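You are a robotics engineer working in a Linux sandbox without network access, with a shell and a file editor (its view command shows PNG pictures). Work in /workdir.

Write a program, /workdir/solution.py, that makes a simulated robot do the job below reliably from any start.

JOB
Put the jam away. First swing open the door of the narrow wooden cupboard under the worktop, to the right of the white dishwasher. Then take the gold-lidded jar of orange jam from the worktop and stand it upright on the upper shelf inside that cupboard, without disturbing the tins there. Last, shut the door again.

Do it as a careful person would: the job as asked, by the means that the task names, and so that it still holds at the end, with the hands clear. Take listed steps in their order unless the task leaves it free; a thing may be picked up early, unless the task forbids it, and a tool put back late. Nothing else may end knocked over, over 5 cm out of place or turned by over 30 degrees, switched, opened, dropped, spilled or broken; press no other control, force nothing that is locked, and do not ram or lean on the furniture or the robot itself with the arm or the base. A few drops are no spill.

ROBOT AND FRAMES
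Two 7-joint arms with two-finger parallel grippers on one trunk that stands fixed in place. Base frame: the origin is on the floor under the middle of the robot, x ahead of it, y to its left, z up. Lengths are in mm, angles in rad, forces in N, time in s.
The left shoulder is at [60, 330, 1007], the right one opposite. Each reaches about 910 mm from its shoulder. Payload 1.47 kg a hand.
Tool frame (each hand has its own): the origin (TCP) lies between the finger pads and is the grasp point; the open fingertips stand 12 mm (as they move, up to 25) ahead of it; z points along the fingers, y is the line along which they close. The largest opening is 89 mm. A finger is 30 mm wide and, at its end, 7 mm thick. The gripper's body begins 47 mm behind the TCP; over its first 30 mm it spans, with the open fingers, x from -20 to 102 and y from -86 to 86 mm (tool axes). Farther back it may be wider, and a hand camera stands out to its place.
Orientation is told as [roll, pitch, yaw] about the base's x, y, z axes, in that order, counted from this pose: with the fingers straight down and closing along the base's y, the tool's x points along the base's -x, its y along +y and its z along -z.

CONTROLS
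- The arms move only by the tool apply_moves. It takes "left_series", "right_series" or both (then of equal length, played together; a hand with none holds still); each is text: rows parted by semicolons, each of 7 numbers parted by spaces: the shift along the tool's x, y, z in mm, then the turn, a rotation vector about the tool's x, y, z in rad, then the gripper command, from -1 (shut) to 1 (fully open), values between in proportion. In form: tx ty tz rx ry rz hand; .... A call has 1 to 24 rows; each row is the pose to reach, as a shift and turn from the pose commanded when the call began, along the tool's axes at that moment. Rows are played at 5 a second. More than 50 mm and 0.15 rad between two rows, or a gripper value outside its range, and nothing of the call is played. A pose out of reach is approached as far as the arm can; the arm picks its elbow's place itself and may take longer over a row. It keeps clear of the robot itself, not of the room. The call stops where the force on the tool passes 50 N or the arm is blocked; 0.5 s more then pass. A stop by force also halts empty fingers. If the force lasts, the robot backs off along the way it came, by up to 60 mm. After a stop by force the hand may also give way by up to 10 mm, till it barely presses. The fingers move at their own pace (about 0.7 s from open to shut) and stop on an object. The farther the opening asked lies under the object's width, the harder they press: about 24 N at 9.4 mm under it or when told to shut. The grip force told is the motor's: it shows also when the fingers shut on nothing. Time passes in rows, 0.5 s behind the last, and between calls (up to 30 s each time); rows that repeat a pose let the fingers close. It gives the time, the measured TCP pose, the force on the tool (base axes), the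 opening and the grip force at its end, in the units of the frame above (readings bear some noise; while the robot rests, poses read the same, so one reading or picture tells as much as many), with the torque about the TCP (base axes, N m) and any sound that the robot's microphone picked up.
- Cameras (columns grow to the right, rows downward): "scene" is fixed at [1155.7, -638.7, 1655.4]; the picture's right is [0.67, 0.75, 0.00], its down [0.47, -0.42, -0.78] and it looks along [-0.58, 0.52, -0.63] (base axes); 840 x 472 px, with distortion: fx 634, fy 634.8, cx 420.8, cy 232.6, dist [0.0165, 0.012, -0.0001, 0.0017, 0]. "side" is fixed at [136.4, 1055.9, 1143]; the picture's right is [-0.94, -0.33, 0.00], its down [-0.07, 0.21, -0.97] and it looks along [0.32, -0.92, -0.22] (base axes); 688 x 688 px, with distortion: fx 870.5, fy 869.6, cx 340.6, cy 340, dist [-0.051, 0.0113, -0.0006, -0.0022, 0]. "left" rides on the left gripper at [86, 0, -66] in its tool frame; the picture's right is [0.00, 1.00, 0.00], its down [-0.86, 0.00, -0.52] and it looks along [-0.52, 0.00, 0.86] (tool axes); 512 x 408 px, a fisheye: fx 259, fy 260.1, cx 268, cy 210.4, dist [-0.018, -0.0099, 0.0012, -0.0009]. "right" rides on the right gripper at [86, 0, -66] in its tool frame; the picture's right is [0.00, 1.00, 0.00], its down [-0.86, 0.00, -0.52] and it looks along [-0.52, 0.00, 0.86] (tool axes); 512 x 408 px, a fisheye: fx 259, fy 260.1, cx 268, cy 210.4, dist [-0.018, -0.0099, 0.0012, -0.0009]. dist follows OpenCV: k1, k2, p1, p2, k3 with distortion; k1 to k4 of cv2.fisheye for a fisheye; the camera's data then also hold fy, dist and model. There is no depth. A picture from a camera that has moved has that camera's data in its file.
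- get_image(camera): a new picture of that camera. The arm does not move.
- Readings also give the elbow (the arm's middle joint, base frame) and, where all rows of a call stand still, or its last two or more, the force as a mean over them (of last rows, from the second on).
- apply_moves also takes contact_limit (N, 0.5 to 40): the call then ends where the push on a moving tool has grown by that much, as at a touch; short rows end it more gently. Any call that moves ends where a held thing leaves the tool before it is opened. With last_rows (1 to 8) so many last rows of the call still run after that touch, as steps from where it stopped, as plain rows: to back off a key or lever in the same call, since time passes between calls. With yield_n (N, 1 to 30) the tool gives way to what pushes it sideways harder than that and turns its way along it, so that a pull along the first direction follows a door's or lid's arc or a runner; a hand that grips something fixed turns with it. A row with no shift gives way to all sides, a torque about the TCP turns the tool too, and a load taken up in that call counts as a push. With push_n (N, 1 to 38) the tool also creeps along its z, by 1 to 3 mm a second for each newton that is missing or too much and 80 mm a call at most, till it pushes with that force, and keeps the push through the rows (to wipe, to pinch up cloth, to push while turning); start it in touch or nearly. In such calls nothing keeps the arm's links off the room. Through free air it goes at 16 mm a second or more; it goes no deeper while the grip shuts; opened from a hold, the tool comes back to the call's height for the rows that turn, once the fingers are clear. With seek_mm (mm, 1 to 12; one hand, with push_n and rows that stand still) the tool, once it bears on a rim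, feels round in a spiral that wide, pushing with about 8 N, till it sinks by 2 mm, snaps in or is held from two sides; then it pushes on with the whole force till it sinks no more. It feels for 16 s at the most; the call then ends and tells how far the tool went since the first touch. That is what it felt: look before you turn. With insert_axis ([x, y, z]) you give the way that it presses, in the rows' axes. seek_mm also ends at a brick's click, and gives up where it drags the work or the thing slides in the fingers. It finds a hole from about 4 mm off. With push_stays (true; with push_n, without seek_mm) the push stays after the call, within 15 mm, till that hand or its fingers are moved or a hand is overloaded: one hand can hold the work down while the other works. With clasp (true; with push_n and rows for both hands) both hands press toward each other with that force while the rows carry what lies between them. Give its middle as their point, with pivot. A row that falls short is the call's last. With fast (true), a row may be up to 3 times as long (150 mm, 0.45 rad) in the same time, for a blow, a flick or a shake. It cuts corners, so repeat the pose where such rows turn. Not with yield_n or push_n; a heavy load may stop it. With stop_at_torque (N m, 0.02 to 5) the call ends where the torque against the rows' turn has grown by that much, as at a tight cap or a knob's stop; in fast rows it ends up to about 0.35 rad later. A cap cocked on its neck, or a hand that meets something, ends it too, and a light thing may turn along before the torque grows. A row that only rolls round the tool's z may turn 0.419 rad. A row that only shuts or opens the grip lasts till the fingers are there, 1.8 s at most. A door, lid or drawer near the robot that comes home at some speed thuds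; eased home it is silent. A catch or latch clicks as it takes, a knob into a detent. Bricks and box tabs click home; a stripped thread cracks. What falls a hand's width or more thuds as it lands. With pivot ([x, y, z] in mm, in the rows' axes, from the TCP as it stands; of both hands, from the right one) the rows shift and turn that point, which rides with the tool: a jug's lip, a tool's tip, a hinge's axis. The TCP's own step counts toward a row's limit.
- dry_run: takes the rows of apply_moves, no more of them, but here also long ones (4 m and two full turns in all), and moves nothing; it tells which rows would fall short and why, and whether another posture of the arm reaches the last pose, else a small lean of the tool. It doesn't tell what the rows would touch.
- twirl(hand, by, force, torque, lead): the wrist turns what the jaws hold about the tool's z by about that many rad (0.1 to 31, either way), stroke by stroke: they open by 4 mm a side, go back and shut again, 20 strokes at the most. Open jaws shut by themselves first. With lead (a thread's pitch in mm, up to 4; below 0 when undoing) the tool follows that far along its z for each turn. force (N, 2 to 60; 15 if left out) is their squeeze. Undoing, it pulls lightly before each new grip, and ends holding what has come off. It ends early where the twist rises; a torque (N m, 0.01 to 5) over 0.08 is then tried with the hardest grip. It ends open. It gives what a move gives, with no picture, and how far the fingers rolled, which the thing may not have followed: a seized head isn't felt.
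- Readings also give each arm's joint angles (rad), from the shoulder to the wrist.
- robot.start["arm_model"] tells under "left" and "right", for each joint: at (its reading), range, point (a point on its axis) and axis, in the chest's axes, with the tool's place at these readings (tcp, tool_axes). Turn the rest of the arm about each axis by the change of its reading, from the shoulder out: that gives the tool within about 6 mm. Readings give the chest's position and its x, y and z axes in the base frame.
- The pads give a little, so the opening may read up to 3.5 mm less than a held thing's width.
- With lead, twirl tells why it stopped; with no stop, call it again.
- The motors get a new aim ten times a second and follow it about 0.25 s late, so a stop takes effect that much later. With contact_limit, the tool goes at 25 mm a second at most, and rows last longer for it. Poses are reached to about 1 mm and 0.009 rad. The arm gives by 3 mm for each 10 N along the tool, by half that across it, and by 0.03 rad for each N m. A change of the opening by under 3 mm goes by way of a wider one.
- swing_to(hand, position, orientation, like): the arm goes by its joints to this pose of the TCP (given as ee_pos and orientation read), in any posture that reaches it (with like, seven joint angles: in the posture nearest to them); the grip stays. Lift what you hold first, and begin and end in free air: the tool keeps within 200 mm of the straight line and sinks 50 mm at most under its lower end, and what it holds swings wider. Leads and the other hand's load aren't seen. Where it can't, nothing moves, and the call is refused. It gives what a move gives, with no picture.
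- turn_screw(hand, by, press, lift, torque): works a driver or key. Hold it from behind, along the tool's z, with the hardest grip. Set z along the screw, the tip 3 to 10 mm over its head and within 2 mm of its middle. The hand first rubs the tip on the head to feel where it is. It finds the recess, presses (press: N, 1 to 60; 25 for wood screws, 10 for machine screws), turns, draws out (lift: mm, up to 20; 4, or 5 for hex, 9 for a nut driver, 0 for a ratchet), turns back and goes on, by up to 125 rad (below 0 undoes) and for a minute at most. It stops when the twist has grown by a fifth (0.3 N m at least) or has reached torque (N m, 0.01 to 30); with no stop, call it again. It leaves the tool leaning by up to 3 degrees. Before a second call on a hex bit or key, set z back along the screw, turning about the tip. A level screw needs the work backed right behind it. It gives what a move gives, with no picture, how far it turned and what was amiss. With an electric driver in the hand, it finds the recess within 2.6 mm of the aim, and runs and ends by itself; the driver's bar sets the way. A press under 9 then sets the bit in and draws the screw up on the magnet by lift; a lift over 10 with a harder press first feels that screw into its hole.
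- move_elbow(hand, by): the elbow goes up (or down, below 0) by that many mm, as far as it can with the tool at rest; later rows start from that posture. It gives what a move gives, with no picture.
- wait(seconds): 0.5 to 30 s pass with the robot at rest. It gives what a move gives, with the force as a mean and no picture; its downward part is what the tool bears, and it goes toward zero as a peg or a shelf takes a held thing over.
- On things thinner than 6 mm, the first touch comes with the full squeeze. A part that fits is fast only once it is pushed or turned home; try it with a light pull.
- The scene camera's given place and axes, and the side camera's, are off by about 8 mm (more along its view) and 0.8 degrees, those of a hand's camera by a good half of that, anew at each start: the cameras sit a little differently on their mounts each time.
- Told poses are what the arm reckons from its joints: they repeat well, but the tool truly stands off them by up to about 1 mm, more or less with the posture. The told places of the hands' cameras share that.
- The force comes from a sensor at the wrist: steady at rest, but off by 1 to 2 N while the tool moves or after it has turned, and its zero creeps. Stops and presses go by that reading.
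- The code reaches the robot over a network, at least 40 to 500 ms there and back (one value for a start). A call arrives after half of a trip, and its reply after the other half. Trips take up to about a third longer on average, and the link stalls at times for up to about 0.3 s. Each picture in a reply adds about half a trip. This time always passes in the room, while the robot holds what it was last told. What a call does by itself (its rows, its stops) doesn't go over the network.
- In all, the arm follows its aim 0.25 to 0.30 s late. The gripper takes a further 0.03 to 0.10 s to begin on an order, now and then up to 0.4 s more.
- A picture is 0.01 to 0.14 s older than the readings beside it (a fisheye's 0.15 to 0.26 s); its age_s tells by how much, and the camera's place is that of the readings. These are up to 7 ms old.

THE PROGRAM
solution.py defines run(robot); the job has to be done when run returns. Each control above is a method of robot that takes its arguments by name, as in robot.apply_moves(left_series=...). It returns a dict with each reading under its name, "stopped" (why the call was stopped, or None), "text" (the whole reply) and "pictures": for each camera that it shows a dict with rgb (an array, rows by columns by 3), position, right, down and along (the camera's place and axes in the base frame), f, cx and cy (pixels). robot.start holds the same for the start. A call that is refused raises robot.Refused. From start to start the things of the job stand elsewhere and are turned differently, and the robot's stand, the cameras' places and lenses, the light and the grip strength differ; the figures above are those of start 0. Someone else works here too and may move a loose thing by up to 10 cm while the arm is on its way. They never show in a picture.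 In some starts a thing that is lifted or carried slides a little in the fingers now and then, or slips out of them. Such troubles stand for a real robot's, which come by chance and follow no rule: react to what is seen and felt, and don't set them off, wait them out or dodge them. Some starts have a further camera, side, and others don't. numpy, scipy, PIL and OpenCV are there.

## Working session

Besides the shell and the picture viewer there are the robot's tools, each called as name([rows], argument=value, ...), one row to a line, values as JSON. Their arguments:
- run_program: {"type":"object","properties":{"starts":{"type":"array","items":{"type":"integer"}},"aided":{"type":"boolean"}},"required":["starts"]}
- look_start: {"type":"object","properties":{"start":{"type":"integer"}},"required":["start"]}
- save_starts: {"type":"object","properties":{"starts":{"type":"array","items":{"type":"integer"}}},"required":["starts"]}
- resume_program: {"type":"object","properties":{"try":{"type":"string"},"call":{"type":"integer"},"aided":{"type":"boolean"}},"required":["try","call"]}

Start 0 reads:
time: 0.0
left_ee_pos: [375.6, 110.6, 1123.1]
left_orientation: [0.002, 0.0, 0.0]
left_wrist_force: [0.0, 0.0, 0.0]
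left_torque: [0.0, 0.0, 0.0]
left_opening: 88.8
left_gripper_force: 0.1
left_joint angles: [0.792, -0.304, -0.15, 1.899, -0.045, 1.543, -2.491]
left_elbow: [39.0, 363.1, 1302.0]
right_ee_pos: [338.9, -194.7, 1112.3]
right_orientation: [0.002, 0.002, 0.0]
right_wrist_force: [0.0, 0.0, 0.0]
right_torque: [0.0, 0.0, 0.0]
right_opening: 88.8
right_gripper_force: 0.0
right_joint angles: [1.185, -0.656, -0.48, 2.117, -0.284, 1.621, -2.363]
right_elbow: [29.0, -471.0, 1268.1]
chest position: [0.0, 0.0, 1006.8]
chest axes: [[1.0, -0.0002, 0.0], [0.0002, 1.0, 0.0], [0.0, 0.0, 1.0]]
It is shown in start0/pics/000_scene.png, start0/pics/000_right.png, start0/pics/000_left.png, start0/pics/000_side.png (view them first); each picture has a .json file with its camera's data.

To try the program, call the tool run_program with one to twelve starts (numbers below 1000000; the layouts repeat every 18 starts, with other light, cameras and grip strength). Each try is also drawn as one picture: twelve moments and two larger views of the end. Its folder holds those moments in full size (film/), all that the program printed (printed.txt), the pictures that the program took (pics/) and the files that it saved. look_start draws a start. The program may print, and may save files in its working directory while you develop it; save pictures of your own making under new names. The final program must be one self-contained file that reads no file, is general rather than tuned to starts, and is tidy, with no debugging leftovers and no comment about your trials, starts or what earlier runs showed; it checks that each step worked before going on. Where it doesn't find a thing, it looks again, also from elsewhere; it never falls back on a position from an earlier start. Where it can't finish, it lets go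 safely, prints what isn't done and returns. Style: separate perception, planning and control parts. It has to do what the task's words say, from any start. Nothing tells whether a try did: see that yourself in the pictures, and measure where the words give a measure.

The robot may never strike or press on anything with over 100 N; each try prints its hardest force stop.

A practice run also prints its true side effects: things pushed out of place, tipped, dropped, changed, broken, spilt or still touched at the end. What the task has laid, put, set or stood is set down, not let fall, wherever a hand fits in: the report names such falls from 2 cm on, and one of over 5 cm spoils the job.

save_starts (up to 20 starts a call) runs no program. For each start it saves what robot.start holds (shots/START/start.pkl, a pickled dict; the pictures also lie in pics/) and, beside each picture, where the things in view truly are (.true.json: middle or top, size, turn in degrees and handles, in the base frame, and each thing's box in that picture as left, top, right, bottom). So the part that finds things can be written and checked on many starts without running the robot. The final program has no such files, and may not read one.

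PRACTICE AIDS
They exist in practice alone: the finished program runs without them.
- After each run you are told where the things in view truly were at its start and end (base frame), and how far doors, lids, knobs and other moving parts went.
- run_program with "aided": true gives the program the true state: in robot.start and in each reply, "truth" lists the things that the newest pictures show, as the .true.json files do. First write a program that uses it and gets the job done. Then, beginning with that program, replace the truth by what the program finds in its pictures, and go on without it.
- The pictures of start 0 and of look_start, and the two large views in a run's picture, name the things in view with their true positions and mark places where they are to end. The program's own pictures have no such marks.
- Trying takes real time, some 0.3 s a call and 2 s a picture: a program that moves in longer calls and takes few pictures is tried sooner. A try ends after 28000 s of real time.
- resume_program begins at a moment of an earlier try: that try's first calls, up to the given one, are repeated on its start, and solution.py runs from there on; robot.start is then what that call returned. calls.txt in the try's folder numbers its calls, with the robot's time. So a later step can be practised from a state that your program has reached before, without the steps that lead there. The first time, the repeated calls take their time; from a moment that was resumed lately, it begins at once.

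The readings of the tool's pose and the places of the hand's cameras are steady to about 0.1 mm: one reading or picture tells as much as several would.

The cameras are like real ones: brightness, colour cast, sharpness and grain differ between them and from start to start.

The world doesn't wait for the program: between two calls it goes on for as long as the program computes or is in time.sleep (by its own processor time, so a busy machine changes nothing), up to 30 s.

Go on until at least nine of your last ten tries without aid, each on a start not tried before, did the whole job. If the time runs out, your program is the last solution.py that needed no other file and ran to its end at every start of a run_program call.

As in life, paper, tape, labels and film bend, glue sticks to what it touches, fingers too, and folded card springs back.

```bash
cd /workdir && ls -laR . | head -50 && for f in start0/pics/*.json; do echo $f; cat $f; echo; done; nproc; free -g; python3 -c "import cv2, scipy, numpy; print(cv2.__version__, scipy.__version__, numpy.__version__)"
```

```text
.:
total 16
drwxr-xr-x  4 agent agent 4096 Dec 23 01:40 .
drwxr-xr-x 22 root  root  4096 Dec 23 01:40 ..
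drwxr-xr-x  2 agent agent 4096 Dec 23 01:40 pics
drwxr-xr-x  3 agent agent 4096 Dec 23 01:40 start0

./pics:
total 8
drwxr-xr-x 2 agent agent 4096 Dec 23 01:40 .
drwxr-xr-x 4 agent agent 4096 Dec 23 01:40 ..

./start0:
total 12
drwxr-xr-x 3 agent agent 4096 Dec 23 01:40 .
drwxr-xr-x 4 agent agent 4096 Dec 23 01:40 ..
drwxr-xr-x 2 agent agent 4096 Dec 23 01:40 pics

./start0/pics:
total 1792
drwxr-xr-x 2 agent agent   4096 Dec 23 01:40 .
drwxr-xr-x 3 agent agent   4096 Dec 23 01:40 ..
-rw-r--r-- 1 agent agent    271 Jan  1  1970 000_left.json
-rw-r--r-- 1 agent agent 309618 Jan  1  1970 000_left.png
-rw-r--r-- 1 agent agent    271 Jan  1  1970 000_right.json
-rw-r--r-- 1 agent agent 313838 Jan  1  1970 000_right.png
-rw-r--r-- 1 agent agent    273 Jan  1  1970 000_scene.json
-rw-r--r-- 1 agent agent 528686 Jan  1  1970 000_scene.png
-rw-r--r-- 1 agent agent    277 Jan  1  1970 000_side.json
-rw-r--r-- 1 agent agent 650512 Jan  1  1970 000_side.png
start0/pics/000_left.json
{"position": [289.0, 110.8, 1189.1], "right": [0.0005, 1.0, 0.0002], "down": [0.8558, -0.0005, 0.5173], "along": [0.5173, -0.0001, -0.8558], "f": 259.0, "cx": 268.0, "cy": 210.4, "fy": 260.1, "dist": [-0.018, -0.0099, 0.0012, -0.0009], "model": "fisheye", "age_s": 0.224}
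start0/pics/000_right.json
{"position": [252.9, -196.0, 1179.5], "right": [0.0002, 1.0, 0.0004], "down": [0.8573, -0.0004, 0.5149], "along": [0.5149, 0.0002, -0.8573], "f": 259.0, "cx": 268.0, "cy": 210.4, "fy": 260.1, "dist": [-0.018, -0.0099, 0.0012, -0.0009], "model": "fisheye", "age_s": 0.233}
start0/pics/000_scene.json
{"position": [1155.7, -638.7, 1655.4], "right": [0.6651, 0.7468, 0.0], "down": [0.4684, -0.4172, -0.7789], "along": [-0.5816, 0.518, -0.6272], "f": 634.0, "cx": 420.8, "cy": 232.6, "fy": 634.8, "dist": [0.0165, 0.012, -0.0001, 0.0017, 0], "model": "radial", "age_s": 0.118}
start0/pics/000_side.json
{"position": [136.4, 1055.9, 1143.0], "right": [-0.9444, -0.3287, 0.0], "down": [-0.0733, 0.2107, -0.9748], "along": [0.3205, -0.9206, -0.2231], "f": 870.5, "cx": 340.6, "cy": 340.0, "fy": 869.6, "dist": [-0.051, 0.0113, -0.0006, -0.0022, 0], "model": "radial", "age_s": 0.119}
2
               total        used        free      shared  buff/cache   available
Mem:               3           0           3           0           0           3
Swap:              0           0           0
4.12.0 1.16.1 2.3.5
```

View /workdir/start0/pics/000_scene.png

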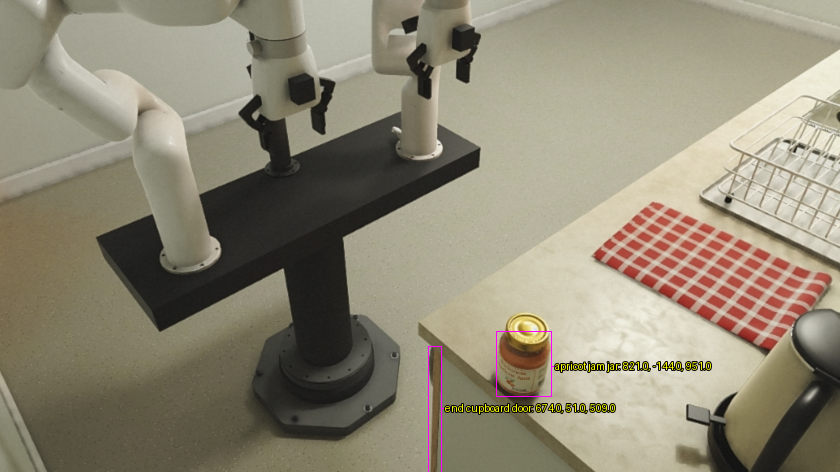

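View /workdir/start0/pics/000_right.png

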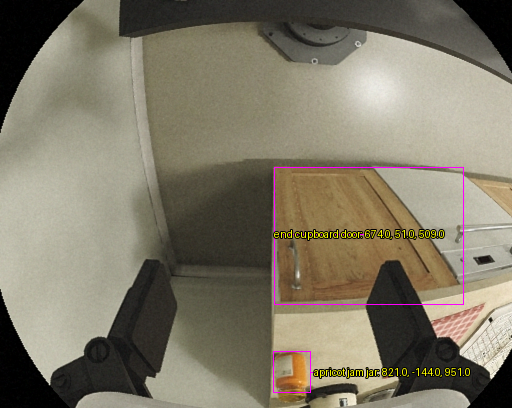

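View /workdir/start0/pics/000_left.png

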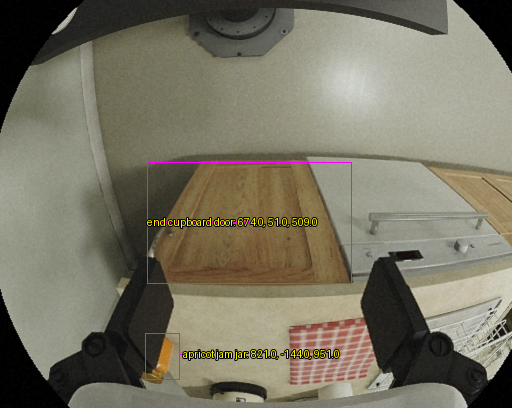

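View /workdir/start0/pics/000_side.png

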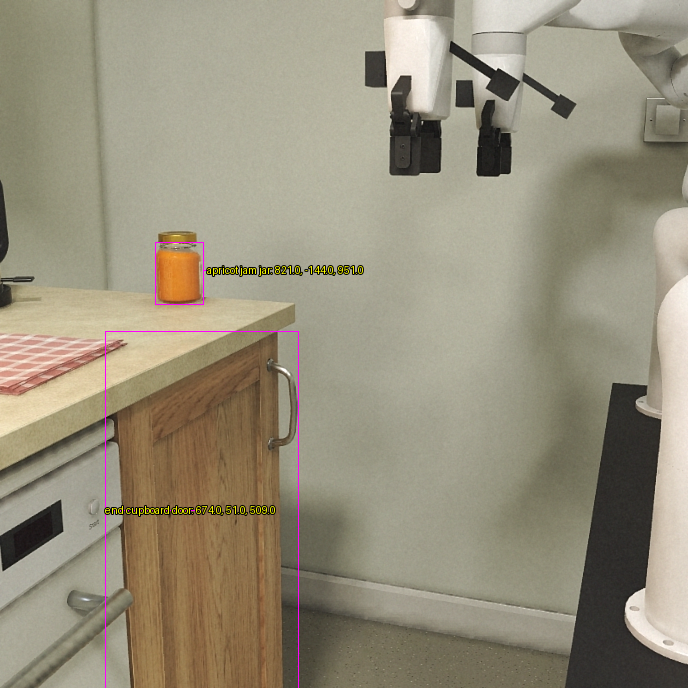

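save_starts(starts=[0,1,2,3,4,5,6,7,8,9,10,11,12,13,14,15,16,17])

```text
shots/0: start.pkl, pics/000_scene.true.json, pics/000_right.true.json, pics/000_left.true.json, pics/000_side.true.json
shots/1: start.pkl, pics/000_scene.true.json, pics/000_right.true.json, pics/000_left.true.json, pics/000_side.true.json
shots/2: start.pkl, pics/000_scene.true.json, pics/000_right.true.json, pics/000_left.true.json, pics/000_side.true.json
shots/3: start.pkl, pics/000_scene.true.json, pics/000_right.true.json, pics/000_left.true.json, pics/000_side.true.json
shots/4: start.pkl, pics/000_scene.true.json, pics/000_right.true.json, pics/000_left.true.json, pics/000_side.true.json
shots/5: start.pkl, pics/000_scene.true.json, pics/000_right.true.json, pics/000_left.true.json, pics/000_side.true.json
shots/6: start.pkl, pics/000_scene.true.json, pics/000_right.true.json, pics/000_left.true.json, pics/000_side.true.json
shots/7: start.pkl, pics/000_scene.true.json, pics/000_right.true.json, pics/000_left.true.json, pics/000_side.true.json
shots/8: start.pkl, pics/000_scene.true.json, pics/000_right.true.json, pics/000_left.true.json, pics/000_side.true.json
shots/9: start.pkl, pics/000_scene.true.json, pics/000_right.true.json, pics/000_left.true.json, pics/000_side.true.json
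shots/10: start.pkl, pics/000_scene.true.json, pics/000_right.true.json, pics/000_left.true.json, pics/000_side.true.json
shots/11: start.pkl, pics/000_scene.true.json, pics/000_right.true.json, pics/000_left.true.json, pics/000_side.true.json
shots/12: start.pkl, pics/000_scene.true.json, pics/000_right.true.json, pics/000_left.true.json, pics/000_side.true.json
shots/13: start.pkl, pics/000_scene.true.json, pics/000_right.true.json, pics/000_left.true.json, pics/000_side.true.json
shots/14: start.pkl, pics/000_scene.true.json, pics/000_right.true.json, pics/000_left.true.json, pics/000_side.true.json
shots/15: start.pkl, pics/000_scene.true.json, pics/000_right.true.json, pics/000_left.true.json, pics/000_side.true.json
shots/16: start.pkl, pics/000_scene.true.json, pics/000_right.true.json, pics/000_left.true.json, pics/000_side.true.json
shots/17: start.pkl, pics/000_scene.true.json, pics/000_right.true.json, pics/000_left.true.json, pics/000_side.true.json
```

```bash
cd /workdir && ls -R shots/0; cat shots/0/pics/*.true.json; python3 -c "
import pickle,numpy as np
s=pickle.load(open('shots/0/start.pkl','rb'))
for k,v in s.items():
    if k=='pictures':
        for c,p in v.items(): print(c,{a:(b.shape if a=='rgb' else b) for a,b in p.items()})
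    else: print(k,':',v)
"
```

```text
shots/0:
pics
start.pkl

shots/0/pics:
000_left.json
000_left.png
000_left.true.json
000_right.json
000_right.png
000_right.true.json
000_scene.json
000_scene.png
000_scene.true.json
000_side.json
000_side.png
000_side.true.json
{"time_s": 0.0, "things": [{"name": "end cupboard door", "centre": [674.0, 51.0, 509.0], "handles": [[625.0, -137.0, 745.0]], "moves": "turns", "axis": [0.0, 0.0, -1.0], "pivot": [665.0, 275.0, 508.0], "now": 0.0, "shut_open": [0.0, 108.0], "box": [147, 162, 351, 283]}, {"name": "apricot jam jar", "centre": [821.0, -144.0, 951.0], "size": [72.0, 72.0, 103.0], "yaw": 13.0, "tilt": 0, "foot_top_z": [900.0, 1003.0], "box": [145, 333, 179, 379]}]}{"time_s": 0.0, "things": [{"name": "end cupboard door", "centre": [674.0, 51.0, 509.0], "handles": [[625.0, -137.0, 745.0]], "moves": "turns", "axis": [0.0, 0.0, -1.0], "pivot": [665.0, 275.0, 508.0], "now": 0.0, "shut_open": [0.0, 108.0], "box": [274, 167, 463, 304]}, {"name": "apricot jam jar", "centre": [821.0, -144.0, 951.0], "size": [72.0, 72.0, 103.0], "yaw": 13.0, "tilt": 0, "foot_top_z": [900.0, 1003.0], "box": [273, 351, 310, 392]}]}{"time_s": 0.0, "things": [{"name": "end cupboard door", "centre": [674.0, 51.0, 509.0], "handles": [[625.0, -137.0, 745.0]], "moves": "turns", "axis": [0.0, 0.0, -1.0], "pivot": [665.0, 275.0, 508.0], "now": 0.0, "shut_open": [0.0, 108.0], "box": [428, 346, 441, 474]}, {"name": "apricot jam jar", "centre": [821.0, -144.0, 951.0], "size": [72.0, 72.0, 103.0], "yaw": 13.0, "tilt": 0, "foot_top_z": [900.0, 1003.0], "box": [496, 331, 551, 396]}]}{"time_s": 0.0, "things": [{"name": "end cupboard door", "centre": [674.0, 51.0, 509.0], "handles": [[625.0, -137.0, 745.0]], "moves": "turns", "axis": [0.0, 0.0, -1.0], "pivot": [665.0, 275.0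, 508.0], "now": 0.0, "shut_open": [0.0, 108.0], "box": [105, 331, 298, 695]}, {"name": "apricot jam jar", "centre": [821.0, -144.0, 951.0], "size": [72.0, 72.0, 103.0], "yaw": 13.0, "tilt": 0, "foot_top_z": [900.0, 1003.0], "box": [155, 242, 203, 304]}]}stopped : None
text : time: 0.0
left_ee_pos: [375.6, 110.6, 1123.1]
left_orientation: [0.002, 0.0, 0.0]
left_wrist_force: [0.0, 0.0, 0.0]
left_torque: [0.0, 0.0, 0.0]
left_opening: 88.8
left_gripper_force: 0.1
left_joint angles: [0.792, -0.304, -0.15, 1.899, -0.045, 1.543, -2.491]
left_elbow: [39.0, 363.1, 1302.0]
right_ee_pos: [338.9, -194.7, 1112.3]
right_orientation: [0.002, 0.002, 0.0]
right_wrist_force: [0.0, 0.0, 0.0]
right_torque: [0.0, 0.0, 0.0]
right_opening: 88.8
right_gripper_force: 0.0
right_joint angles: [1.185, -0.656, -0.48, 2.117, -0.284, 1.621, -2.363]
right_elbow: [29.0, -471.0, 1268.1]
chest position: [0.0, 0.0, 1006.8]
chest axes: [[1.0, -0.0002, 0.0], [0.0002, 1.0, 0.0], [0.0, 0.0, 1.0]]
time : 0.0
left_ee_pos : [375.6, 110.6, 1123.1]
left_orientation : [0.002, 0.0, 0.0]
left_wrist_force : [0.0, 0.0, 0.0]
left_torque : [0.0, 0.0, 0.0]
left_opening : 88.8
left_gripper_force : 0.1
left_joint angles : [0.792, -0.304, -0.15, 1.899, -0.045, 1.543, -2.491]
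left_elbow : [39.0, 363.1, 1302.0]
right_ee_pos : [338.9, -194.7, 1112.3]
right_orientation : [0.002, 0.002, 0.0]
right_wrist_force : [0.0, 0.0, 0.0]
right_torque : [0.0, 0.0, 0.0]
right_opening : 88.8
right_gripper_force : 0.0
right_joint angles : [1.185, -0.656, -0.48, 2.117, -0.284, 1.621, -2.363]
right_elbow : [29.0, -471.0, 1268.1]
chest position : [0.0, 0.0, 1006.8]
chest axes : [[1.0, -0.0002, 0.0], [0.0002, 1.0, 0.0], [0.0, 0.0, 1.0]]
scene {'position': array([1155.7, -638.7, 1655.4]), 'right': array([0.6651, 0.7468, 0.    ]), 'down': array([ 0.4684, -0.4172, -0.7789]), 'along': array([-0.5816,  0.518 , -0.6272]), 'f': 634.0, 'cx': 420.8, 'cy': 232.6, 'fy': 634.8, 'dist': array([ 0.0165,  0.012 , -0.0001,  0.0017,  0.    ]), 'model': 'radial', 'age_s': 0.118, 'rgb': (472, 840, 3)}
right {'position': array([ 252.9, -196. , 1179.5]), 'right': array([2.e-04, 1.e+00, 4.e-04]), 'down': array([ 8.573e-01, -4.000e-04,  5.149e-01]), 'along': array([ 5.149e-01,  2.000e-04, -8.573e-01]), 'f': 259.0, 'cx': 268.0, 'cy': 210.4, 'fy': 260.1, 'dist': array([-0.018 , -0.0099,  0.0012, -0.0009]), 'model': 'fisheye', 'age_s': 0.233, 'rgb': (408, 512, 3)}
left {'position': array([ 289. ,  110.8, 1189.1]), 'right': array([5.e-04, 1.e+00, 2.e-04]), 'down': array([ 8.558e-01, -5.000e-04,  5.173e-01]), 'along': array([ 5.173e-01, -1.000e-04, -8.558e-01]), 'f': 259.0, 'cx': 268.0, 'cy': 210.4, 'fy': 260.1, 'dist': array([-0.018 , -0.0099,  0.0012, -0.0009]), 'model': 'fisheye', 'age_s': 0.224, 'rgb': (408, 512, 3)}
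side {'position': array([ 136.4, 1055.9, 1143. ]), 'right': array([-0.9444, -0.3287,  0.    ]), 'down': array([-0.0733,  0.2107, -0.9748]), 'along': array([ 0.3205, -0.9206, -0.2231]), 'f': 870.5, 'cx': 340.6, 'cy': 340.0, 'fy': 869.6, 'dist': array([-0.051 ,  0.0113, -0.0006, -0.0022,  0.    ]), 'model': 'radial', 'age_s': 0.119, 'rgb': (688, 688, 3)}
arm_model : {'left': {'at': [0.7929, -0.30351, -0.1494, 1.89839, -0.04573, 1.54357, -2.49058], 'range': [[-3.05433, 3.05433], [-2.02458, 2.05949], [-3.05433, 3.05433], [-0.05236, 3.15905], [-3.05433, 3.05433], [-1.65806, 3.10669], [-3.05433, 3.05433]], 'point': [[60.0, 330.0, 0.0], [60.0, 330.0, 0.0], [-1.4, 392.4, 279.6], [38.9, 362.6, 295.1], [314.9, 156.4, 363.2], [314.9, 156.4, 363.2], [375.4, 110.4, 266.2]], 'axis': [[0.0, 0.0, -1.0], [0.7124, 0.7018, 0.0], [0.2097, -0.2129, -0.9543], [0.6048, 0.7951, -0.0445], [-0.7949, 0.6061, 0.0273], [0.6064, 0.7952, 0.0013], [-0.0007, -0.0011, 1.0]], 'slides': [False, False, False, False, False, False, False], 'tcp': [375.5, 110.6, 116.4], 'tool_axes': [[-1.0, 0.0005, -0.0007], [0.0005, 1.0, 0.0011], [0.0007, 0.0011, -1.0]]}, 'right': {'at': [1.18543, -0.65589, -0.48066, 2.11691, -0.28379, 1.62176, -2.36283], 'range': [[-3.05433, 3.05433], [-2.02458, 2.05949], [-3.05433, 3.05433], [-0.05236, 3.15905], [-3.05433, 3.05433], [-1.65806, 3.10669], [-3.05433, 3.05433]], 'point': [[60.0, -330.0, 0.0], [60.0, -330.0, 0.0], [-7.2, -495.6, 232.2], [29.2, -470.5, 260.6], [285.4, -248.5, 352.1], [285.4, -248.5, 352.1], [339.3, -195.0, 255.1]], 'axis': [[0.0, 0.0, 1.0], [-0.9267, 0.3759, 0.0], [-0.2292, -0.5651, 0.7925], [-0.6839, 0.6729, 0.282], [0.7109, 0.7014, 0.0505], [-0.7024, 0.7118, 0.0024], [-0.002, 0.0014, -1.0]], 'slides': [False, False, False, False, False, False, False], 'tcp': [339.0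, -194.8, 105.3], 'tool_axes': [[-1.0, 0.0, 0.002], [0.0, 1.0, 0.0014], [-0.002, 0.0014, -1.0]]}}
```

```bash
cd /workdir && python3 -c "
import pickle,json,numpy as np,glob
for i in range(18):
    s=pickle.load(open(f'shots/{i}/start.pkl','rb'))
    seen={}
    for f in glob.glob(f'shots/{i}/pics/*.true.json'):
        d=json.load(open(f))
        for t in (d if isinstance(d,list) else d.get('things',[])):
            seen[t['name']]={k:v for k,v in t.items() if k not in('box','name')}
    print(i,list(s['pictures']),s['chest position'] if 'chest position' in s else None, s['left_ee_pos'],s['right_ee_pos'],s['pictures']['scene']['position'])
    for k,v in seen.items(): print('    ',k,v)
"
```

```text
0 ['scene', 'right', 'left', 'side'] [0.0, 0.0, 1006.8] [375.6, 110.6, 1123.1] [338.9, -194.7, 1112.3] [1155.7 -638.7 1655.4]
     end cupboard door {'centre': [674.0, 51.0, 509.0], 'handles': [[625.0, -137.0, 745.0]], 'moves': 'turns', 'axis': [0.0, 0.0, -1.0], 'pivot': [665.0, 275.0, 508.0], 'now': 0.0, 'shut_open': [0.0, 108.0]}
     apricot jam jar {'centre': [821.0, -144.0, 951.0], 'size': [72.0, 72.0, 103.0], 'yaw': 13.0, 'tilt': 0, 'foot_top_z': [900.0, 1003.0]}
1 ['scene', 'right', 'left', 'side'] [-0.1, -0.0, 1006.9] [369.6, 130.5, 1195.0] [334.8, -203.1, 1197.2] [ -20.9  -14.2 1492.1]
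     end cupboard door {'centre': [624.0, 1.0, 509.0], 'handles': [[575.0, -187.0, 745.0]], 'moves': 'turns', 'axis': [0.0, 0.0, -1.0], 'pivot': [615.0, 225.0, 508.0], 'now': 0.0, 'shut_open': [0.0, 108.0]}
     apricot jam jar {'centre': [682.0, -51.0, 951.0], 'size': [72.0, 72.0, 103.0], 'yaw': -57.0, 'tilt': 0, 'foot_top_z': [900.0, 1003.0]}
     lid {'centre': [682.0, -51.0, 999.0], 'size': [61.0, 61.0, 14.0], 'yaw': -57.0, 'tilt': 0, 'foot_top_z': [992.0, 1006.0]}
2 ['scene', 'right', 'left', 'side'] [-0.0, 0.1, 1007.1] [374.9, 113.5, 1142.3] [371.3, -124.1, 1168.7] [ 181.9 1066.7 1885.1]
     end cupboard door {'centre': [624.0, 1.0, 509.0], 'handles': [[575.0, -187.0, 745.0]], 'moves': 'turns', 'axis': [0.0, 0.0, -1.0], 'pivot': [615.0, 225.0, 508.0], 'now': 0.0, 'shut_open': [0.0, 108.0]}
     apricot jam jar {'centre': [775.0, 30.0, 951.0], 'size': [72.0, 72.0, 103.0], 'yaw': -119.0, 'tilt': 0, 'foot_top_z': [900.0, 1003.0]}
     lid {'centre': [775.0, 30.0, 999.0], 'size': [61.0, 61.0, 14.0], 'yaw': -119.0, 'tilt': 0, 'foot_top_z': [992.0, 1006.0]}
3 ['scene', 'right', 'left', 'side'] [-0.1, 0.1, 1007.0] [384.4, 74.3, 1110.3] [392.0, -247.1, 1109.9] [ 195.8  535.8 1821.8]
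     end cupboard door {'centre': [624.0, 1.0, 509.0], 'handles': [[575.0, -186.0, 745.0]], 'moves': 'turns', 'axis': [0.0, 0.0, -1.0], 'pivot': [615.0, 226.0, 508.0], 'now': 0.0, 'shut_open': [0.0, 108.0]}
     apricot jam jar {'centre': [656.0, -187.0, 951.0], 'size': [72.0, 72.0, 103.0], 'yaw': 93.0, 'tilt': 0, 'foot_top_z': [900.0, 1003.0]}
     lid {'centre': [656.0, -187.0, 999.0], 'size': [61.0, 61.0, 14.0], 'yaw': 93.0, 'tilt': 0, 'foot_top_z': [992.0, 1006.0]}
4 ['scene', 'right', 'left', 'side'] [0.1, -0.3, 1007.0] [372.3, 121.3, 1215.1] [343.6, -187.8, 1121.3] [ -87.3 1021.  1685.2]
     end cupboard door {'centre': [513.0, -87.0, 509.0], 'handles': [[345.0, -185.0, 745.0]], 'moves': 'turns', 'axis': [0.0, 0.0, -1.0], 'pivot': [665.0, 78.0, 508.0], 'now': 0.0, 'shut_open': [0.0, 108.0]}
     apricot jam jar {'centre': [632.0, -199.0, 951.0], 'size': [72.0, 72.0, 103.0], 'yaw': -107.0, 'tilt': 0, 'foot_top_z': [900.0, 1003.0]}
     lid {'centre': [632.0, -199.0, 999.0], 'size': [61.0, 61.0, 14.0], 'yaw': -107.0, 'tilt': 0, 'foot_top_z': [992.0, 1006.0]}
5 ['scene', 'right', 'left', 'side'] [-0.1, 0.1, 1007.0] [370.5, 126.6, 1159.1] [347.6, -181.0, 1194.7] [ -18.4  -19.1 1496.9]
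     end cupboard door {'centre': [513.0, -87.0, 509.0], 'handles': [[345.0, -185.0, 745.0]], 'moves': 'turns', 'axis': [0.0, 0.0, -1.0], 'pivot': [665.0, 78.0, 508.0], 'now': 0.0, 'shut_open': [0.0, 108.0]}
     apricot jam jar {'centre': [631.0, -187.0, 951.0], 'size': [72.0, 72.0, 103.0], 'yaw': -66.0, 'tilt': 0, 'foot_top_z': [900.0, 1003.0]}
     lid {'centre': [631.0, -187.0, 999.0], 'size': [61.0, 61.0, 14.0], 'yaw': -66.0, 'tilt': 0, 'foot_top_z': [992.0, 1006.0]}
6 ['scene', 'right', 'left', 'side'] [0.1, 0.0, 1007.1] [374.1, 114.4, 1158.0] [354.5, -166.6, 1207.3] [ 332.1 -674.2 1795.8]
     end cupboard door {'centre': [624.0, 1.0, 509.0], 'handles': [[575.0, -187.0, 745.0]], 'moves': 'turns', 'axis': [0.0, 0.0, -1.0], 'pivot': [615.0, 225.0, 508.0], 'now': 0.0, 'shut_open': [0.0, 108.0]}
     apricot jam jar {'centre': [719.0, -103.0, 951.0], 'size': [72.0, 72.0, 103.0], 'yaw': -55.0, 'tilt': 0, 'foot_top_z': [900.0, 1003.0]}
     lid {'centre': [719.0, -103.0, 999.0], 'size': [61.0, 61.0, 14.0], 'yaw': -55.0, 'tilt': 0, 'foot_top_z': [992.0, 1006.0]}
7 ['scene', 'right', 'left', 'side'] [0.2, 0.0, 1007.1] [389.1, -46.9, 1089.0] [318.1, -429.5, 1153.7] [ 582.   467.2 1724.6]
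     end cupboard door {'centre': [654.0, -299.0, 509.0], 'handles': [[487.0, -397.0, 745.0]], 'moves': 'turns', 'axis': [0.0, 0.0, -1.0], 'pivot': [806.0, -134.0, 508.0], 'now': 0.0, 'shut_open': [0.0, 108.0]}
     apricot jam jar {'centre': [552.0, -478.0, 951.0], 'size': [72.0, 72.0, 103.0], 'yaw': 89.0, 'tilt': 0, 'foot_top_z': [900.0, 1003.0]}
     lid {'centre': [552.0, -478.0, 999.0], 'size': [61.0, 61.0, 14.0], 'yaw': 89.0, 'tilt': 0, 'foot_top_z': [992.0, 1006.0]}
8 ['scene', 'right', 'left', 'side'] [-0.0, -0.1, 1006.9] [363.2, 146.6, 1207.8] [355.9, -162.3, 1117.5] [ 708.2  989.8 1903. ]
     end cupboard door {'centre': [513.0, -16.0, 509.0], 'handles': [[345.0, -114.0, 745.0]], 'moves': 'turns', 'axis': [0.0, 0.0, -1.0], 'pivot': [665.0, 149.0, 508.0], 'now': 0.0, 'shut_open': [0.0, 108.0]}
     apricot jam jar {'centre': [511.0, -239.0, 951.0], 'size': [72.0, 72.0, 103.0], 'yaw': 2.0, 'tilt': 0, 'foot_top_z': [900.0, 1003.0]}
     lid {'centre': [511.0, -239.0, 999.0], 'size': [61.0, 61.0, 14.0], 'yaw': 2.0, 'tilt': 0, 'foot_top_z': [992.0, 1006.0]}
     kettle switch {'centre': [704.0, -333.0, 938.0], 'handles': [[699.0, -332.0, 942.0]], 'moves': 'turns', 'axis': [-0.26, -0.97, 0.0], 'pivot': [742.0, -343.0, 938.0], 'now': 0.0, 'shut_open': [0.0, 14.0]}
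9 ['scene', 'right', 'left', 'side'] [-0.2, -0.0, 1007.0] [384.0, 75.3, 1186.2] [314.5, -233.0, 1206.8] [  85.6  848.5 1489.5]
     end cupboard door {'centre': [624.0, 1.0, 509.0], 'handles': [[575.0, -186.0, 745.0]], 'moves': 'turns', 'axis': [0.0, 0.0, -1.0], 'pivot': [615.0, 226.0, 508.0], 'now': 0.0, 'shut_open': [0.0, 108.0]}
     apricot jam jar {'centre': [630.0, -136.0, 951.0], 'size': [72.0, 72.0, 103.0], 'yaw': -108.0, 'tilt': 0, 'foot_top_z': [900.0, 1003.0]}
     lid {'centre': [630.0, -136.0, 999.0], 'size': [61.0, 61.0, 14.0], 'yaw': -108.0, 'tilt': 0, 'foot_top_z': [992.0, 1006.0]}
10 ['scene', 'right', 'left', 'side'] [0.1, 0.0, 1007.0] [362.3, 147.4, 1213.6] [353.2, -169.3, 1127.7] [ -25.8   25.3 1489.6]
     end cupboard door {'centre': [674.0, 51.0, 509.0], 'handles': [[625.0, -137.0, 745.0]], 'moves': 'turns', 'axis': [0.0, 0.0, -1.0], 'pivot': [665.0, 275.0, 508.0], 'now': 0.0, 'shut_open': [0.0, 108.0]}
     apricot jam jar {'centre': [777.0, -69.0, 951.0], 'size': [72.0, 72.0, 103.0], 'yaw': -39.0, 'tilt': 0, 'foot_top_z': [900.0, 1003.0]}
11 ['scene', 'right', 'left', 'side'] [-0.2, -0.0, 1007.0] [352.6, 170.1, 1157.4] [362.6, -147.3, 1148.6] [ 259.4  864.6 2083.7]
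     end cupboard door {'centre': [624.0, 1.0, 509.0], 'handles': [[575.0, -187.0, 745.0]], 'moves': 'turns', 'axis': [0.0, 0.0, -1.0], 'pivot': [615.0, 225.0, 508.0], 'now': 0.0, 'shut_open': [0.0, 108.0]}
     apricot jam jar {'centre': [633.0, 6.0, 951.0], 'size': [72.0, 72.0, 103.0], 'yaw': -75.0, 'tilt': 0, 'foot_top_z': [900.0, 1003.0]}
     lid {'centre': [633.0, 6.0, 999.0], 'size': [61.0, 61.0, 14.0], 'yaw': -75.0, 'tilt': 0, 'foot_top_z': [992.0, 1006.0]}
12 ['scene', 'right', 'left', 'side'] [0.0, -0.1, 1006.9] [391.6, 4.8, 1144.8] [277.2, -276.3, 1199.1] [ 651.6  490.4 1734.3]
     end cupboard door {'centre': [654.0, -299.0, 509.0], 'handles': [[487.0, -397.0, 745.0]], 'moves': 'turns', 'axis': [0.0, 0.0, -1.0], 'pivot': [806.0, -134.0, 508.0], 'now': 0.0, 'shut_open': [0.0, 108.0]}
     apricot jam jar {'centre': [553.0, -416.0, 951.0], 'size': [72.0, 72.0, 103.0], 'yaw': -13.0, 'tilt': 0, 'foot_top_z': [900.0, 1003.0]}
     lid {'centre': [553.0, -416.0, 999.0], 'size': [61.0, 61.0, 14.0], 'yaw': -13.0, 'tilt': 0, 'foot_top_z': [992.0, 1006.0]}
13 ['scene', 'right', 'left', 'side'] [-0.1, -0.1, 1007.0] [366.1, 137.1, 1112.0] [324.7, -219.5, 1155.5] [ 467.3  843.5 2110.9]
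     end cupboard door {'centre': [724.0, 1.0, 509.0], 'handles': [[675.0, -187.0, 745.0]], 'moves': 'turns', 'axis': [0.0, 0.0, -1.0], 'pivot': [715.0, 225.0, 508.0], 'now': 0.0, 'shut_open': [0.0, 108.0]}
     apricot jam jar {'centre': [783.0, -115.0, 951.0], 'size': [72.0, 72.0, 103.0], 'yaw': 106.0, 'tilt': 0, 'foot_top_z': [900.0, 1003.0]}
14 ['scene', 'right', 'left', 'side'] [0.1, -0.1, 1006.8] [387.9, 55.2, 1088.6] [293.2, -259.0, 1175.1] [ 575.4  751.7 1605.9]
     end cupboard door {'centre': [477.0, -122.0, 509.0], 'handles': [[310.0, -220.0, 745.0]], 'moves': 'turns', 'axis': [0.0, 0.0, -1.0], 'pivot': [630.0, 43.0, 508.0], 'now': 0.0, 'shut_open': [0.0, 108.0]}
     apricot jam jar {'centre': [457.0, -322.0, 951.0], 'size': [72.0, 72.0, 103.0], 'yaw': -137.0, 'tilt': 0, 'foot_top_z': [900.0, 1003.0]}
     lid {'centre': [457.0, -322.0, 999.0], 'size': [61.0, 61.0, 14.0], 'yaw': -137.0, 'tilt': 0, 'foot_top_z': [992.0, 1006.0]}
     dishwasher start button {'centre': [669.0, 94.0, 771.0], 'handles': [[668.0, 96.0, 771.0]], 'moves': 'slides', 'axis': [0.71, -0.71, 0.0], 'now': -0.0, 'shut_open': [0.0, 2.0]}
15 ['scene', 'right', 'left', 'side'] [-0.0, -0.1, 1007.1] [392.1, -6.6, 1124.7] [386.1, -425.0, 1116.0] [ 655.5  540.7 1770.1]
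     end cupboard door {'centre': [513.0, -157.0, 509.0], 'handles': [[345.0, -256.0, 745.0]], 'moves': 'turns', 'axis': [0.0, 0.0, -1.0], 'pivot': [665.0, 8.0, 508.0], 'now': 0.0, 'shut_open': [0.0, 108.0]}
     apricot jam jar {'centre': [455.0, -378.0, 951.0], 'size': [72.0, 72.0, 103.0], 'yaw': 140.0, 'tilt': 0, 'foot_top_z': [900.0, 1003.0]}
     lid {'centre': [455.0, -378.0, 999.0], 'size': [61.0, 61.0, 14.0], 'yaw': 140.0, 'tilt': 0, 'foot_top_z': [992.0, 1006.0]}
     kettle switch {'centre': [704.0, -474.0, 938.0], 'handles': [[699.0, -473.0, 942.0]], 'moves': 'turns', 'axis': [-0.26, -0.97, 0.0], 'pivot': [742.0, -484.0, 938.0], 'now': 0.0, 'shut_open': [0.0, 14.0]}
     kettle lid {'centre': [810.0, -506.0, 1115.0], 'handles': [[821.0, -494.0, 1138.0]], 'moves': 'turns', 'axis': [0.71, -0.71, 0.0], 'pivot': [768.0, -547.0, 1115.0], 'now': -0.0, 'shut_open': [0.0, 82.0]}
     kettle {'centre': [790.0, -526.0, 1014.0], 'size': [219.0, 156.0, 196.0], 'yaw': -135.0, 'tilt': 0, 'foot_top_z': [916.0, 1112.0], 'handles': [[723.0, -592.0, 1029.0]]}
16 ['scene', 'right', 'left', 'side'] [-0.1, 0.1, 1006.9] [380.4, 94.0, 1170.5] [336.9, -200.2, 1173.9] [  30.8  943.9 1151.8]
     end cupboard door {'centre': [724.0, 1.0, 509.0], 'handles': [[675.0, -187.0, 745.0]], 'moves': 'turns', 'axis': [0.0, 0.0, -1.0], 'pivot': [715.0, 225.0, 508.0], 'now': 0.0, 'shut_open': [0.0, 108.0]}
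     apricot jam jar {'centre': [785.0, -134.0, 951.0], 'size': [72.0, 72.0, 103.0], 'yaw': 133.0, 'tilt': 0, 'foot_top_z': [900.0, 1003.0]}
17 ['scene', 'right', 'left', 'side'] [0.0, 0.1, 1007.2] [380.4, 90.8, 1199.2] [357.0, -159.7, 1178.9] [ 887.3 1256.3 2106. ]
     end cupboard door {'centre': [513.0, -87.0, 509.0], 'handles': [[345.0, -185.0, 745.0]], 'moves': 'turns', 'axis': [0.0, 0.0, -1.0], 'pivot': [665.0, 78.0, 508.0], 'now': 0.0, 'shut_open': [0.0, 108.0]}
     apricot jam jar {'centre': [627.0, -233.0, 951.0], 'size': [72.0, 72.0, 103.0], 'yaw': 156.0, 'tilt': 0, 'foot_top_z': [900.0, 1003.0]}
     lid {'centre': [627.0, -233.0, 999.0], 'size': [61.0, 61.0, 14.0], 'yaw': 156.0, 'tilt': 0, 'foot_top_z': [992.0, 1006.0]}
```

```bash
cd /workdir && mkdir -p dev && cat > dev/montage.py <<'E'
import sys,cv2,numpy as np
def montage(ims,cols,w,labels=None):
    out=[]
    h=max(int(i.shape[0]*w/i.shape[1]) for i in ims)
    for k,i in enumerate(ims):
        r=cv2.resize(i,(w,int(i.shape[0]*w/i.shape[1])),interpolation=cv2.INTER_AREA)
        c=np.zeros((h,w,3),np.uint8); c[:r.shape[0]]=r
        if labels: cv2.putText(c,str(labels[k]),(4,18),0,0.6,(0,255,255),2)
        out.append(c)
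    while len(out)%cols: out.append(np.zeros_like(out[0]))
    return np.vstack([np.hstack(out[i:i+cols]) for i in range(0,len(out),cols)])
if __name__=='__main__':
    o,cols,w=sys.argv[1],int(sys.argv[2]),int(sys.argv[3])
    fs=sys.argv[4:]
    cv2.imwrite(o,montage([cv2.imread(f) for f in fs],cols,w,[f.replace('shots/','').replace('/pics/',' ').replace('.png','')[-22:] for f in fs]))
E
python3 dev/montage.py dev/m_scene.png 4 480 $(for i in $(seq 1 16); do echo shots/$i/pics/000_scene.png; done)
python3 dev/montage.py dev/m_right.png 4 480 $(for i in 1 2 3 4 7 8 9 12 13 14 15 17; do echo shots/$i/pics/000_right.png; done)
python3 dev/montage.py dev/m_side.png 4 400 $(for i in 1 2 3 4 7 8 9 12 13 14 15 17; do echo shots/$i/pics/000_side.png; done)
```

```text
(no output)
```

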